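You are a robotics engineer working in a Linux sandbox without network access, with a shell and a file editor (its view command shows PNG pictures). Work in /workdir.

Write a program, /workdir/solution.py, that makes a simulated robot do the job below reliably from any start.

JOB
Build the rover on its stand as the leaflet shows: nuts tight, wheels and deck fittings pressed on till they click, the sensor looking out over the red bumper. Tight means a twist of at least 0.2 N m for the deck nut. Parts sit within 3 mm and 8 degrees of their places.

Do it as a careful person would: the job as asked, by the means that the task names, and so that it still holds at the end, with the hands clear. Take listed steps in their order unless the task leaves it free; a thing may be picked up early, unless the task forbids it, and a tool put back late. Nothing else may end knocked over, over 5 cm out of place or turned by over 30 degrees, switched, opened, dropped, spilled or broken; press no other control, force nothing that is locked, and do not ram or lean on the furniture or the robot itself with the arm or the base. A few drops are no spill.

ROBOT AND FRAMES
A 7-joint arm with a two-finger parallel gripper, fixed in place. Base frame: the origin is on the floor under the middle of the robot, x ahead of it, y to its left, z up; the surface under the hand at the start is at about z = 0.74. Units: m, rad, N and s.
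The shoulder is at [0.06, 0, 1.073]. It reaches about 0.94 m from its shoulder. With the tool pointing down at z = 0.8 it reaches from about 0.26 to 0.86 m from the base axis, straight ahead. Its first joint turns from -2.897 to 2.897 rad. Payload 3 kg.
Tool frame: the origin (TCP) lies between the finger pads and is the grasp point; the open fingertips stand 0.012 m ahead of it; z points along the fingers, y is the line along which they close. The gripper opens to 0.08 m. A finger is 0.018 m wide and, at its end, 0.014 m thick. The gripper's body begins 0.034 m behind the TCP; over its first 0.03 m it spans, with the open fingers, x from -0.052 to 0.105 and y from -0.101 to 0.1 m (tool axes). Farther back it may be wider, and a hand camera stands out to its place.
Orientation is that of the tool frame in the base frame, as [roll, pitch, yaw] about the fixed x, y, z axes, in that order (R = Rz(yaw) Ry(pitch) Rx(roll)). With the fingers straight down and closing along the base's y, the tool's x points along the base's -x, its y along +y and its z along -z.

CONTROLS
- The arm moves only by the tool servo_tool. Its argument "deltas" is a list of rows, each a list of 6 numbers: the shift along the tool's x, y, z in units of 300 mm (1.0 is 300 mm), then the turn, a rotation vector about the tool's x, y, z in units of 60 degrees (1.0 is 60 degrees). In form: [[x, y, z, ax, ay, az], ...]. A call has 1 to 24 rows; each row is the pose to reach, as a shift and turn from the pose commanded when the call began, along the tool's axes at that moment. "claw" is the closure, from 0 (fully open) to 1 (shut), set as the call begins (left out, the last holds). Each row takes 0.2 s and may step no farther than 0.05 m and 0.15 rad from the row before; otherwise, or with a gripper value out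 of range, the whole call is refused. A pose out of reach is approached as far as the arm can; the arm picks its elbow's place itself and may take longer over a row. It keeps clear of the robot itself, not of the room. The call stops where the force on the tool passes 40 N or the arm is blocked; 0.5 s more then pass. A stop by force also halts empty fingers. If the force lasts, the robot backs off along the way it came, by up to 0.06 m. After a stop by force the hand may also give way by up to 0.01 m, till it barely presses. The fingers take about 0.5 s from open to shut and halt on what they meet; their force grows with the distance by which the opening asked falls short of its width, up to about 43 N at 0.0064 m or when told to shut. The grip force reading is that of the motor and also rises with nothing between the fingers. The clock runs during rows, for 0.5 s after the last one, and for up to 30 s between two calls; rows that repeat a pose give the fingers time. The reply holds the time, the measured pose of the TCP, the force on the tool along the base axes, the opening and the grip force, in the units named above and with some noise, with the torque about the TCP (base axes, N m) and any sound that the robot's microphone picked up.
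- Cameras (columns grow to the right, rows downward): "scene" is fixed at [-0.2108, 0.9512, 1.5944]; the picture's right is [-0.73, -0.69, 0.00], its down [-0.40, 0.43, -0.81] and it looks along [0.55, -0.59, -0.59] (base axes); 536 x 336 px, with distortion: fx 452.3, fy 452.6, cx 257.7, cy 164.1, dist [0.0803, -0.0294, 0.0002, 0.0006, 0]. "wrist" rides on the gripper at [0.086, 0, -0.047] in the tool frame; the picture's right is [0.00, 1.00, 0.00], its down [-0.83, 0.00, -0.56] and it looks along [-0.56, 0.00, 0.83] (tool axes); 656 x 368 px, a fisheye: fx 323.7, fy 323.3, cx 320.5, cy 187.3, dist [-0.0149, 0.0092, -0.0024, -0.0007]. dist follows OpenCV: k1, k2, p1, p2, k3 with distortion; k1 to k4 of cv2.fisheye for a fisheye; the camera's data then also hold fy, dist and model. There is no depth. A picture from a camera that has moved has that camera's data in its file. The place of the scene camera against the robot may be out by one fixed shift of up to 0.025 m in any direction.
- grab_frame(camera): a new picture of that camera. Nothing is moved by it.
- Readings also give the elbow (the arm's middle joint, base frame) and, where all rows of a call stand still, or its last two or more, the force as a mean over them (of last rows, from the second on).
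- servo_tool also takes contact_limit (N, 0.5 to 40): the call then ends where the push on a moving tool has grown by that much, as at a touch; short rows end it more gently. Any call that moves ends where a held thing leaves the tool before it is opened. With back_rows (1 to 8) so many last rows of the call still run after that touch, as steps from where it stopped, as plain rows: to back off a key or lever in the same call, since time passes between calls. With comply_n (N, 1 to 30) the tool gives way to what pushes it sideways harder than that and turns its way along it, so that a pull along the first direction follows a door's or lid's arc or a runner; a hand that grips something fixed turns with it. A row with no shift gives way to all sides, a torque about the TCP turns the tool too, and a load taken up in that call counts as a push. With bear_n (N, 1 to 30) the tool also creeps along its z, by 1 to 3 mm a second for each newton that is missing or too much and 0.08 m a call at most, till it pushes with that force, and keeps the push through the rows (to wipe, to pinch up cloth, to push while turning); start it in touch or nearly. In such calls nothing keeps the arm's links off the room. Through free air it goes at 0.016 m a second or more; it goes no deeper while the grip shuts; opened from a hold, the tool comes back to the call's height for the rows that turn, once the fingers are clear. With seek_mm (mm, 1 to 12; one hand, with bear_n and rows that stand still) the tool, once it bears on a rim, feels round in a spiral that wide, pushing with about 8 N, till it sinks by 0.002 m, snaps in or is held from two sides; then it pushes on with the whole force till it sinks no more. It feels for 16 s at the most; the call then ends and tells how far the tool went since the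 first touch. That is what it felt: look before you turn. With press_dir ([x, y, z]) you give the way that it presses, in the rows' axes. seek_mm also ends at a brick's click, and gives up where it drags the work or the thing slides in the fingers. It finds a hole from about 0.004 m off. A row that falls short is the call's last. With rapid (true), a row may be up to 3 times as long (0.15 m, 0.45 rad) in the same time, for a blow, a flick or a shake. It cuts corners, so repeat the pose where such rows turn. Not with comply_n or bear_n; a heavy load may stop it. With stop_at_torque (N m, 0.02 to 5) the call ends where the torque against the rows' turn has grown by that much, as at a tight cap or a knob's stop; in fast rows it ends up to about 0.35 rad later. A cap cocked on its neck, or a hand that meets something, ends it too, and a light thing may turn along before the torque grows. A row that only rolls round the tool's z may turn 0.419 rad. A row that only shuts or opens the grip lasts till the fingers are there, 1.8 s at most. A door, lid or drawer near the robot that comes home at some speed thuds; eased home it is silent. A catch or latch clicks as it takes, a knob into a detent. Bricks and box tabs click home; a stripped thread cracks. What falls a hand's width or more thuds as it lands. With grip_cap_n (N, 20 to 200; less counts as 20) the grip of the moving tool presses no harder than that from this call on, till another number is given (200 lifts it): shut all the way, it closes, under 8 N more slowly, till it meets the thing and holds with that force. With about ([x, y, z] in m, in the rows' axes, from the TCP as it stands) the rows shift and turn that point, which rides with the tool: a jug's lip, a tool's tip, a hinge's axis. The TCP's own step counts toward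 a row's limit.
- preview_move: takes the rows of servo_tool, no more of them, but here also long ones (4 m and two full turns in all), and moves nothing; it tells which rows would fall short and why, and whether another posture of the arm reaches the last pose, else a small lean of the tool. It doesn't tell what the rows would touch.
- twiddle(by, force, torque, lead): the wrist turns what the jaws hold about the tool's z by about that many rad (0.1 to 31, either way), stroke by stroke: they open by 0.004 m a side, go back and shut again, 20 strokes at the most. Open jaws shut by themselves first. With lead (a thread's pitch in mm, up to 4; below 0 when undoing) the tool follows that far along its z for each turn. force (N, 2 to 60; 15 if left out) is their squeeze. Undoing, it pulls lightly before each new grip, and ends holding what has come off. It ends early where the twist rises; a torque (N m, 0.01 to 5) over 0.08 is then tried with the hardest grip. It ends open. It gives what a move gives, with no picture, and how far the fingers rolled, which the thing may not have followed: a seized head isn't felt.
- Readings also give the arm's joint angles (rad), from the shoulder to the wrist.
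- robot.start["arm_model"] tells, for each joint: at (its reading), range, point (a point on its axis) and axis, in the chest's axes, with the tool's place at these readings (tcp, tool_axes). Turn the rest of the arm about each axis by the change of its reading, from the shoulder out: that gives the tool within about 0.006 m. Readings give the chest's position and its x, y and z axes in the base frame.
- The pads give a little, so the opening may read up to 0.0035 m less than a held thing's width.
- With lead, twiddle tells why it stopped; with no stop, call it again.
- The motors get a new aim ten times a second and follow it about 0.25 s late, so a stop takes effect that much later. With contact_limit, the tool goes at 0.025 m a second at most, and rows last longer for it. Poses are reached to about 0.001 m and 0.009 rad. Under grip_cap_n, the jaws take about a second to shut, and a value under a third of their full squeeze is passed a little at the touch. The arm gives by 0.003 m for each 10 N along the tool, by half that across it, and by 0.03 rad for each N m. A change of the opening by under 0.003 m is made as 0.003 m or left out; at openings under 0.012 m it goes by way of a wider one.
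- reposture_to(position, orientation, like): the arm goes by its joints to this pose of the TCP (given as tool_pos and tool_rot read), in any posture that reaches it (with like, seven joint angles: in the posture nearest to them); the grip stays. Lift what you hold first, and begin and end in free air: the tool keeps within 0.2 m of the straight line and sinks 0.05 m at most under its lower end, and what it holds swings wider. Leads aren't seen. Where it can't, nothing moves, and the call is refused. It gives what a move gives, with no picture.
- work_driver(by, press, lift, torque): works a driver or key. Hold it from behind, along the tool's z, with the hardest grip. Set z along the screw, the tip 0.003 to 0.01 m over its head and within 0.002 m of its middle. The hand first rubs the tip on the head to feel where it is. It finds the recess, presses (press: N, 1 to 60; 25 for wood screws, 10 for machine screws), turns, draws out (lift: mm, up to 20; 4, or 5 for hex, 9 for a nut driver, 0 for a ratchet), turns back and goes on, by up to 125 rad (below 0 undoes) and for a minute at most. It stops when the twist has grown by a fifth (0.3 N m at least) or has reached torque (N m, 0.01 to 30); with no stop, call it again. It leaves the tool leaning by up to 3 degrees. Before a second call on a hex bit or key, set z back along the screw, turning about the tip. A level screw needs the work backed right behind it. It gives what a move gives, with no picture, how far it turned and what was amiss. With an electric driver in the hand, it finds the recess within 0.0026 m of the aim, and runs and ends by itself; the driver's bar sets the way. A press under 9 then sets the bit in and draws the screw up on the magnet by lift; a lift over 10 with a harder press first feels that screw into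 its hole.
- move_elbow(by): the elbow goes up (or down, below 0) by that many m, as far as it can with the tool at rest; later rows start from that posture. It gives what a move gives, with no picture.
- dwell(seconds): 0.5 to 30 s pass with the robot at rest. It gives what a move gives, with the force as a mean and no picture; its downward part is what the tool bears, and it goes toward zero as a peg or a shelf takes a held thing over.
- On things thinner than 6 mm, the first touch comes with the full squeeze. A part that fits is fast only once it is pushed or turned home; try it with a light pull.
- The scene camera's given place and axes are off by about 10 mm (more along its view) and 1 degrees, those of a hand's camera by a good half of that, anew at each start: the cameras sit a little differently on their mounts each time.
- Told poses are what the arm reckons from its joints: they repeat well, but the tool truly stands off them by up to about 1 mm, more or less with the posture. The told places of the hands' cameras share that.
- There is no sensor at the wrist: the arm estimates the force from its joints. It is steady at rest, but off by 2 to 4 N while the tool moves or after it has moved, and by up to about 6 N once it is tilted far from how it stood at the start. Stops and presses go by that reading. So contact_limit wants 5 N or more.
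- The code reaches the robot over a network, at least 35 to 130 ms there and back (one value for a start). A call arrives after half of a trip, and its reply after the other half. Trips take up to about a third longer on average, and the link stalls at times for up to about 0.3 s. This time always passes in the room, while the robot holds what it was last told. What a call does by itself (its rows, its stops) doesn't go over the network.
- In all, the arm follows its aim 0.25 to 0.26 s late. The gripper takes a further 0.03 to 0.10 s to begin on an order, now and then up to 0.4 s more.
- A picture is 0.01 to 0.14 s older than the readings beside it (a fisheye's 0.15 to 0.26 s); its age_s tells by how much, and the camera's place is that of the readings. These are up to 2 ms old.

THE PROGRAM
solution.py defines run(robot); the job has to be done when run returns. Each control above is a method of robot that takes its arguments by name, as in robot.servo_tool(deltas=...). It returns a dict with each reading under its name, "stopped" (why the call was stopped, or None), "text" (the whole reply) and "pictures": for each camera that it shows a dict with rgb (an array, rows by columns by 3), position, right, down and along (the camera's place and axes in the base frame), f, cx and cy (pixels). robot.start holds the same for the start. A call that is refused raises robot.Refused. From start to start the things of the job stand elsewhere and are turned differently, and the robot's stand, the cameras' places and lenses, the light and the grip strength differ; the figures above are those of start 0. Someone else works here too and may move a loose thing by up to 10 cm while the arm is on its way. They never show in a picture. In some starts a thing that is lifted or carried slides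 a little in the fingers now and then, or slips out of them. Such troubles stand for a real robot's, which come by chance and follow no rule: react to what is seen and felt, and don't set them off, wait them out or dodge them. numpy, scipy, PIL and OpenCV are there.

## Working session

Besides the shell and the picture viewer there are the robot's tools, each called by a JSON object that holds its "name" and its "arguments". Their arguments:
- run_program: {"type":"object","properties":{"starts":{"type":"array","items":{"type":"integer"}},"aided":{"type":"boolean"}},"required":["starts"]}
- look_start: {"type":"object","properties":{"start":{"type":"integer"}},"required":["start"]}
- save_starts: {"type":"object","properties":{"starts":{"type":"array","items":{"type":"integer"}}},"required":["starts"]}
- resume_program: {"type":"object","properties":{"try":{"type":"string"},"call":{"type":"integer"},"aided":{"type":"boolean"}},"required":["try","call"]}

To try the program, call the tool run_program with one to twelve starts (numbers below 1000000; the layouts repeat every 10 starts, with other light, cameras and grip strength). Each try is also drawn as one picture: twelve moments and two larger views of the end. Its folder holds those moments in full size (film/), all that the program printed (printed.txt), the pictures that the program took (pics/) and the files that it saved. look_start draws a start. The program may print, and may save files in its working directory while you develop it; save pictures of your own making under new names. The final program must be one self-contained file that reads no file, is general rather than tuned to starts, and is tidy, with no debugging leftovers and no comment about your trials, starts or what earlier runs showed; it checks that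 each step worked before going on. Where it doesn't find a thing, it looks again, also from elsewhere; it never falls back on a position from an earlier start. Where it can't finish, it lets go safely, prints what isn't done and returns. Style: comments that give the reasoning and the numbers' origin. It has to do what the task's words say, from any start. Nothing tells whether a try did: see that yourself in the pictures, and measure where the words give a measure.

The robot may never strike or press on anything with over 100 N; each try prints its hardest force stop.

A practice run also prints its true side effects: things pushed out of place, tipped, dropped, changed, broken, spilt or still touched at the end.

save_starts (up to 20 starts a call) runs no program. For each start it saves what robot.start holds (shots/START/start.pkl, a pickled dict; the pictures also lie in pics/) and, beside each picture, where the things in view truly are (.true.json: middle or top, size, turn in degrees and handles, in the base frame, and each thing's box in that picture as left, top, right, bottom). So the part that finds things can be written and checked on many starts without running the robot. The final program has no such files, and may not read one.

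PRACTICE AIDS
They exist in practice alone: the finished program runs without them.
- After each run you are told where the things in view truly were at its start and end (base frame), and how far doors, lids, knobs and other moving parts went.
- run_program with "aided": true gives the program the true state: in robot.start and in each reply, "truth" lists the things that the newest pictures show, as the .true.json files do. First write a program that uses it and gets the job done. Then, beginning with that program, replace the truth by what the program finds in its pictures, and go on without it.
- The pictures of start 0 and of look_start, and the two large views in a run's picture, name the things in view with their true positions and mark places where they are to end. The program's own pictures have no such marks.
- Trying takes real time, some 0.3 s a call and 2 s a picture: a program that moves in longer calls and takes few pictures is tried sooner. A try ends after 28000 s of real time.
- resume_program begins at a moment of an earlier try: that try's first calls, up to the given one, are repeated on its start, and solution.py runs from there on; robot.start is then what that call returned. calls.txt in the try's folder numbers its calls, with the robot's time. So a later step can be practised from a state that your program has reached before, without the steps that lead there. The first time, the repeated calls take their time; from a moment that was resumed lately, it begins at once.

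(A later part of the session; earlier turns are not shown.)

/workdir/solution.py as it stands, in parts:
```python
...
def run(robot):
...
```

```bash
cd /workdir && cp v/cand_028.py solution.py; d=runs/$(ls runs | tail -1); echo $d; cut -c1-250 $d/log.txt | grep -v "askew \|gather" | tail -60; cat v/mc1.txt
```

```text
runs/032_start60232
[1539 t2980 c2957] travel: fell short 0.92
[1540 t2981 c2957]     servo_tool deltas=15 F [0.0, 2.5, -1.3] M [-0.23, 0.02, -0.07] w 0.008 ["out of reach, approached as far as the arm can: row 1 (row 1: the arm would meet the robot's body; short by 0.011 m and 0.122 rad)"]
[1540 t2981 c2957] travel: fell short 0.98
[1541 t2982 c2957]     servo_tool deltas=17 F [0.0, 2.6, -1.3] M [-0.24, 0.01, -0.07] w 0.008 ["out of reach, approached as far as the arm can: row 1 (row 1: the arm would meet the robot's body; short by 0.005 m and 0.122 rad)"]
[1541 t2982 c2957] travel: fell short 1.08
[1541 t2982 c2957] look: the arm finds no way to get there
[1542 t2983 c2957]     servo_tool deltas=4 F [-0.1, 2.6, -1.3] M [-0.24, -0.01, -0.07] w 0.008 ["out of reach, approached as far as the arm can: row 1 (row 1: the arm would meet the robot's body; short by 0.039 m and 0.052 rad)"]
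[1542 t2983 c2957] travel: fell short 0
[1543 t2984 c2958]     servo_tool deltas=4 F [0.0, 2.5, -1.4] M [-0.24, 0.01, -0.07] w 0.008 ["out of reach, approached as far as the arm can: row 1 (row 1: the arm would meet the robot's body; short by 0.039 m and 0.052 rad)"]
[1543 t2984 c2958] travel: fell short 0.92
[1544 t2985 c2958]     servo_tool deltas=4 F [0.0, 2.5, -1.3] M [-0.23, 0.02, -0.06] w 0.008 ["out of reach, approached as far as the arm can: row 1 (row 1: the arm would meet the robot's body; short by 0.039 m and 0.052 rad)"]
[1544 t2985 c2958] travel: fell short 0.98
[1545 t2986 c2958]     servo_tool deltas=5 F [0.0, 2.5, -1.2] M [-0.23, 0.01, -0.06] w 0.008 ["out of reach, approached as far as the arm can: row 1 (row 1: the arm would meet the robot's body; short by 0.038 m and 0.07 rad)"]
[1545 t2986 c2958] travel: fell short 1.08
[1545 t2986 c2958] look: the arm finds no way to get there
[1546 t2987 c2958]     servo_tool deltas=5 F [0.0, 2.6, -1.3] M [-0.24, 0.02, -0.06] w 0.008 ["out of reach, approached as far as the arm can: row 1 (row 1: the arm would meet the robot's body; short by 0.039 m and 0.087 rad)"]
[1546 t2987 c2958] travel: fell short 0
[1547 t2988 c2958]     servo_tool deltas=5 F [0.0, 2.6, -1.3] M [-0.25, 0.01, -0.06] w 0.008 ["out of reach, approached as far as the arm can: row 1 (row 1: the arm would meet the robot's body; short by 0.039 m and 0.087 rad)"]
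[1547 t2988 c2958] travel: fell short 0.92
[1548 t2989 c2959]     servo_tool deltas=5 F [0.1, 2.6, -1.3] M [-0.25, 0.02, -0.07] w 0.008 ["out of reach, approached as far as the arm can: row 1 (row 1: the arm would meet the robot's body; short by 0.039 m and 0.087 rad)"]
[1548 t2989 c2959] travel: fell short 0.98
[1549 t2990 c2959]     servo_tool deltas=7 F [0.1, 2.6, -1.3] M [-0.22, 0.02, -0.09] w 0.008 ["out of reach, approached as far as the arm can: row 1 (row 1: the arm would meet the robot's body; short by 0.033 m and 0.14 rad)"]
[1549 t2990 c2959] travel: fell short 1.08
[1549 t2990 c2959] look: the arm finds no way to get there
[1550 t2991 c2959]     servo_tool deltas=5 F [0.1, 2.5, -1.3] M [-0.22, 0.02, -0.07] w 0.008 ["out of reach, approached as far as the arm can: row 1 (row 1: the arm would meet the robot's body; short by 0.037 m and 0.14 rad)"]
[1550 t2991 c2959] travel: fell short 0
[1551 t2992 c2959]     servo_tool deltas=5 F [0.1, 2.5, -1.3] M [-0.24, 0.01, -0.08] w 0.008 ["out of reach, approached as far as the arm can: row 1 (row 1: the arm would meet the robot's body; short by 0.037 m and 0.14 rad)"]
[1551 t2992 c2959] travel: fell short 0.92
[1552 t2993 c2959]     servo_tool deltas=5 F [0.1, 2.5, -1.3] M [-0.23, 0.0, -0.06] w 0.008 ["out of reach, approached as far as the arm can: row 1 (row 1: the arm would meet the robot's body; short by 0.037 m and 0.14 rad)"]
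[1552 t2993 c2959] travel: fell short 0.98
[1553 t2994 c2960]     servo_tool deltas=8 F [0.0, 2.5, -1.4] M [-0.23, -0.01, -0.07] w 0.008 ["out of reach, approached as far as the arm can: row 1 (row 1: the arm would meet the robot's body; short by 0.016 m and 0.14 rad)"]
[1553 t2994 c2960] travel: fell short 1.08
[1553 t2994 c2960] look: the arm finds no way to get there
[1554 t2995 c2960]     servo_tool deltas=5 F [0.0, 2.5, -1.3] M [-0.23, 0.01, -0.06] w 0.008 ["out of reach, approached as far as the arm can: row 1 (row 1: the arm would meet the robot's body; short by 0.04 m and 0.07 rad)"]
[1554 t2995 c2960] travel: fell short 0
[1555 t2996 c2960]     servo_tool deltas=5 F [0.0, 2.6, -1.4] M [-0.24, -0.01, -0.07] w 0.008 ["out of reach, approached as far as the arm can: row 1 (row 1: the arm would meet the robot's body; short by 0.04 m and 0.07 rad)"]
[1555 t2996 c2960] travel: fell short 0.92
[1556 t2997 c2960]     servo_tool deltas=5 F [0.0, 2.5, -1.3] M [-0.24, 0.0, -0.08] w 0.008 ["out of reach, approached as far as the arm can: row 1 (row 1: the arm would meet the robot's body; short by 0.04 m and 0.07 rad)"]
[1556 t2997 c2960] travel: fell short 0.98
[1557 t2998 c2960]     servo_tool deltas=6 F [0.0, 2.6, -1.2] M [-0.23, 0.0, -0.07] w 0.008 ["out of reach, approached as far as the arm can: row 1 (row 1: the arm would meet the robot's body; short by 0.036 m and 0.14 rad)"]
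[1557 t2998 c2960] travel: fell short 1.08
[1557 t2998 c2960] look: the arm finds no way to get there
[1557 t2998 c2960] rover 0.0 0 [0. 0. 0.] [0. 0. 0.] 
[1557 t2998 c3093] PULL motor [0.3013 0.4876 0.7514] cost 163.7924 to [0.2253 0.5596 0.7515]
[1557 t2998 c3094] travel: no way 0
[1557 t2998 c3094] travel: no way 0.92
[1557 t2998 c3095] travel: no way 0.98
[1557 t2998 c3095] travel: no way 1.08
[1557 t2998 c3095] TROUBLE the arm finds no way to get there
[1558 t3029 c3095] == CHECKPOINT 1558 motor
[1558 t3029 c3095] Traceback (most recent call last):
  File "solution.py", line 2482, in run
    exec(SCRIPT, {**globals(), "job": job, "arm": job.arm, "scene": job.scene})
    ~~~~^^^^^^^^^^^^^^^^^^^^^^^^^^^^^^^^^^^^^^^^^^^^^^^^^^^^^^^^^^^^^^^^^^^^^^^
  File "<string>", line 1, in <module>
  File "solution.py", line 2320, in do
    raise Stuck(f"a {step[0].kind.name} could not be fitted")
<run_path>.Stuck: a motor could not be fitted

[1558 t3029 c3095] end; pictures 48
1000 motor [ 77. -49.] [0. 0. 1.] r 0.44 plain 1
Traceback (most recent call last):
  File "/workdir/dev/mc1.py", line 19, in <module>
    pl=job.planner(m,True);g=next(pl.pinches(T),None)
                             ~~~~^^^^^^^^^^^^^^^^^^^^
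  File "src/g_plan.py", line 226, in pinches
    options = [g for s in (1, -1) for g in grasps(kind, T, range(0, 61 * s, 5 * s), kind.rest(T), skews, -s * short)]
                                           ~~~~~~^^^^^^^^^^^^^^^^^^^^^^^^^^^^^^^^^^^^^^^^^^^^^^^^^^^^^^^^^^^^^^^^^^^
  File "src/g_plan.py", line 72, in grasps
    upright, width = upright @ shift(y=(across.min() + across.max()) / 2), np.ptp(across)
                                        ~~~~~~~~~~^^
ValueError: zero-size array to reduction operation minimum which has no identity
```

```bash
cd /workdir && d=runs/032_start60232; grep -n "PULL\|BAFFLED\|TROUBLE\|gripped" $d/log.txt | cut -c1-170 | head -12; echo ...; grep -c "gripped" $d/log.txt; grep -m3 -n "robot's body" $d/log.txt | cut -c1-260; grep -c "robot's body" $d/log.txt; echo; grep -A6 -m1 "PULL" $d/log.txt | cut -c1-220
```

```text
10:[160 t380 c42] BAFFLED [(array([ -1., -52., -43.]), array([-0.0154, -0.0483, -0.9987]))]
11:[160 t380 c42] TROUBLE there is no way to take a motor
16:[167 t417 c70] PULL motor [0.301  0.487  0.7514] cost 11.6732 to [0.2249 0.5595 0.7515]
21:[167 t417 c71] TROUBLE the arm finds no way to get there
26:[174 t457 c98] PULL motor [0.301  0.4871 0.7514] cost 15.7963 to [0.225  0.5596 0.7515]
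31:[174 t457 c99] TROUBLE the arm finds no way to get there
35:[181 t498 c127] PULL motor [0.3009 0.487  0.7514] cost 19.842 to [0.2248 0.5595 0.7515]
40:[181 t498 c129] TROUBLE the arm finds no way to get there
45:[188 t538 c163] PULL motor [0.3014 0.4871 0.7514] cost 23.7654 to [0.2249 0.5595 0.7515]
50:[188 t538 c165] TROUBLE the arm finds no way to get there
55:[195 t581 c204] PULL motor [0.3013 0.4876 0.7514] cost 27.8088 to [0.2251 0.5597 0.7515]
60:[195 t581 c205] TROUBLE the arm finds no way to get there
...
0
123:[246 t916 c472]     servo_tool deltas=10 F [0.3, 2.5, -0.2] M [-0.28, -0.01, -0.18] w 0.008 ["out of reach, approached as far as the arm can: row 7 (row 7: the arm would meet the robot's body; short by 0.004 m and 0.122 rad)"]
125:[247 t917 c472]     servo_tool deltas=3 F [0.3, 2.5, -0.1] M [-0.28, -0.03, -0.19] w 0.008 ["out of reach, approached as far as the arm can: row 1 (row 1: the arm would meet the robot's body; short by 0.001 m and 0.14 rad)"]
127:[248 t919 c472]     servo_tool deltas=5 F [-0.5, 2.3, -2.0] M [-0.33, -0.3, -0.12] w 0.008 ["out of reach, approached as far as the arm can: row 3 (row 3: the arm would meet the robot's body; short by 0.004 m and 0.122 rad)"]
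1284

[167 t417 c70] PULL motor [0.301  0.487  0.7514] cost 11.6732 to [0.2249 0.5595 0.7515]
[167 t417 c70] travel: no way 0
[167 t417 c70] travel: no way 0.92
[167 t417 c71] travel: no way 0.98
[167 t417 c71] travel: no way 1.08
[167 t417 c71] TROUBLE the arm finds no way to get there
[168 t447 c71] == CHECKPOINT 168 motor
```

```bash
cd /workdir && pkill -f dev/mc1.py; mv src src_untested && cp -r src_bak10 src && cp v/cand_028.py solution.py && for r in runs/028_*; do cmp solution.py $r/solution.py || echo "differs from $r"; done; python3 -c "
import runpy; m=runpy.run_path('solution.py'); print('loads; run() defined:', callable(m['run']))"; grep -cE "open\(|pickle|imwrite|#D|note\(" solution.py
```

```text
loads; run() defined: True
0
```

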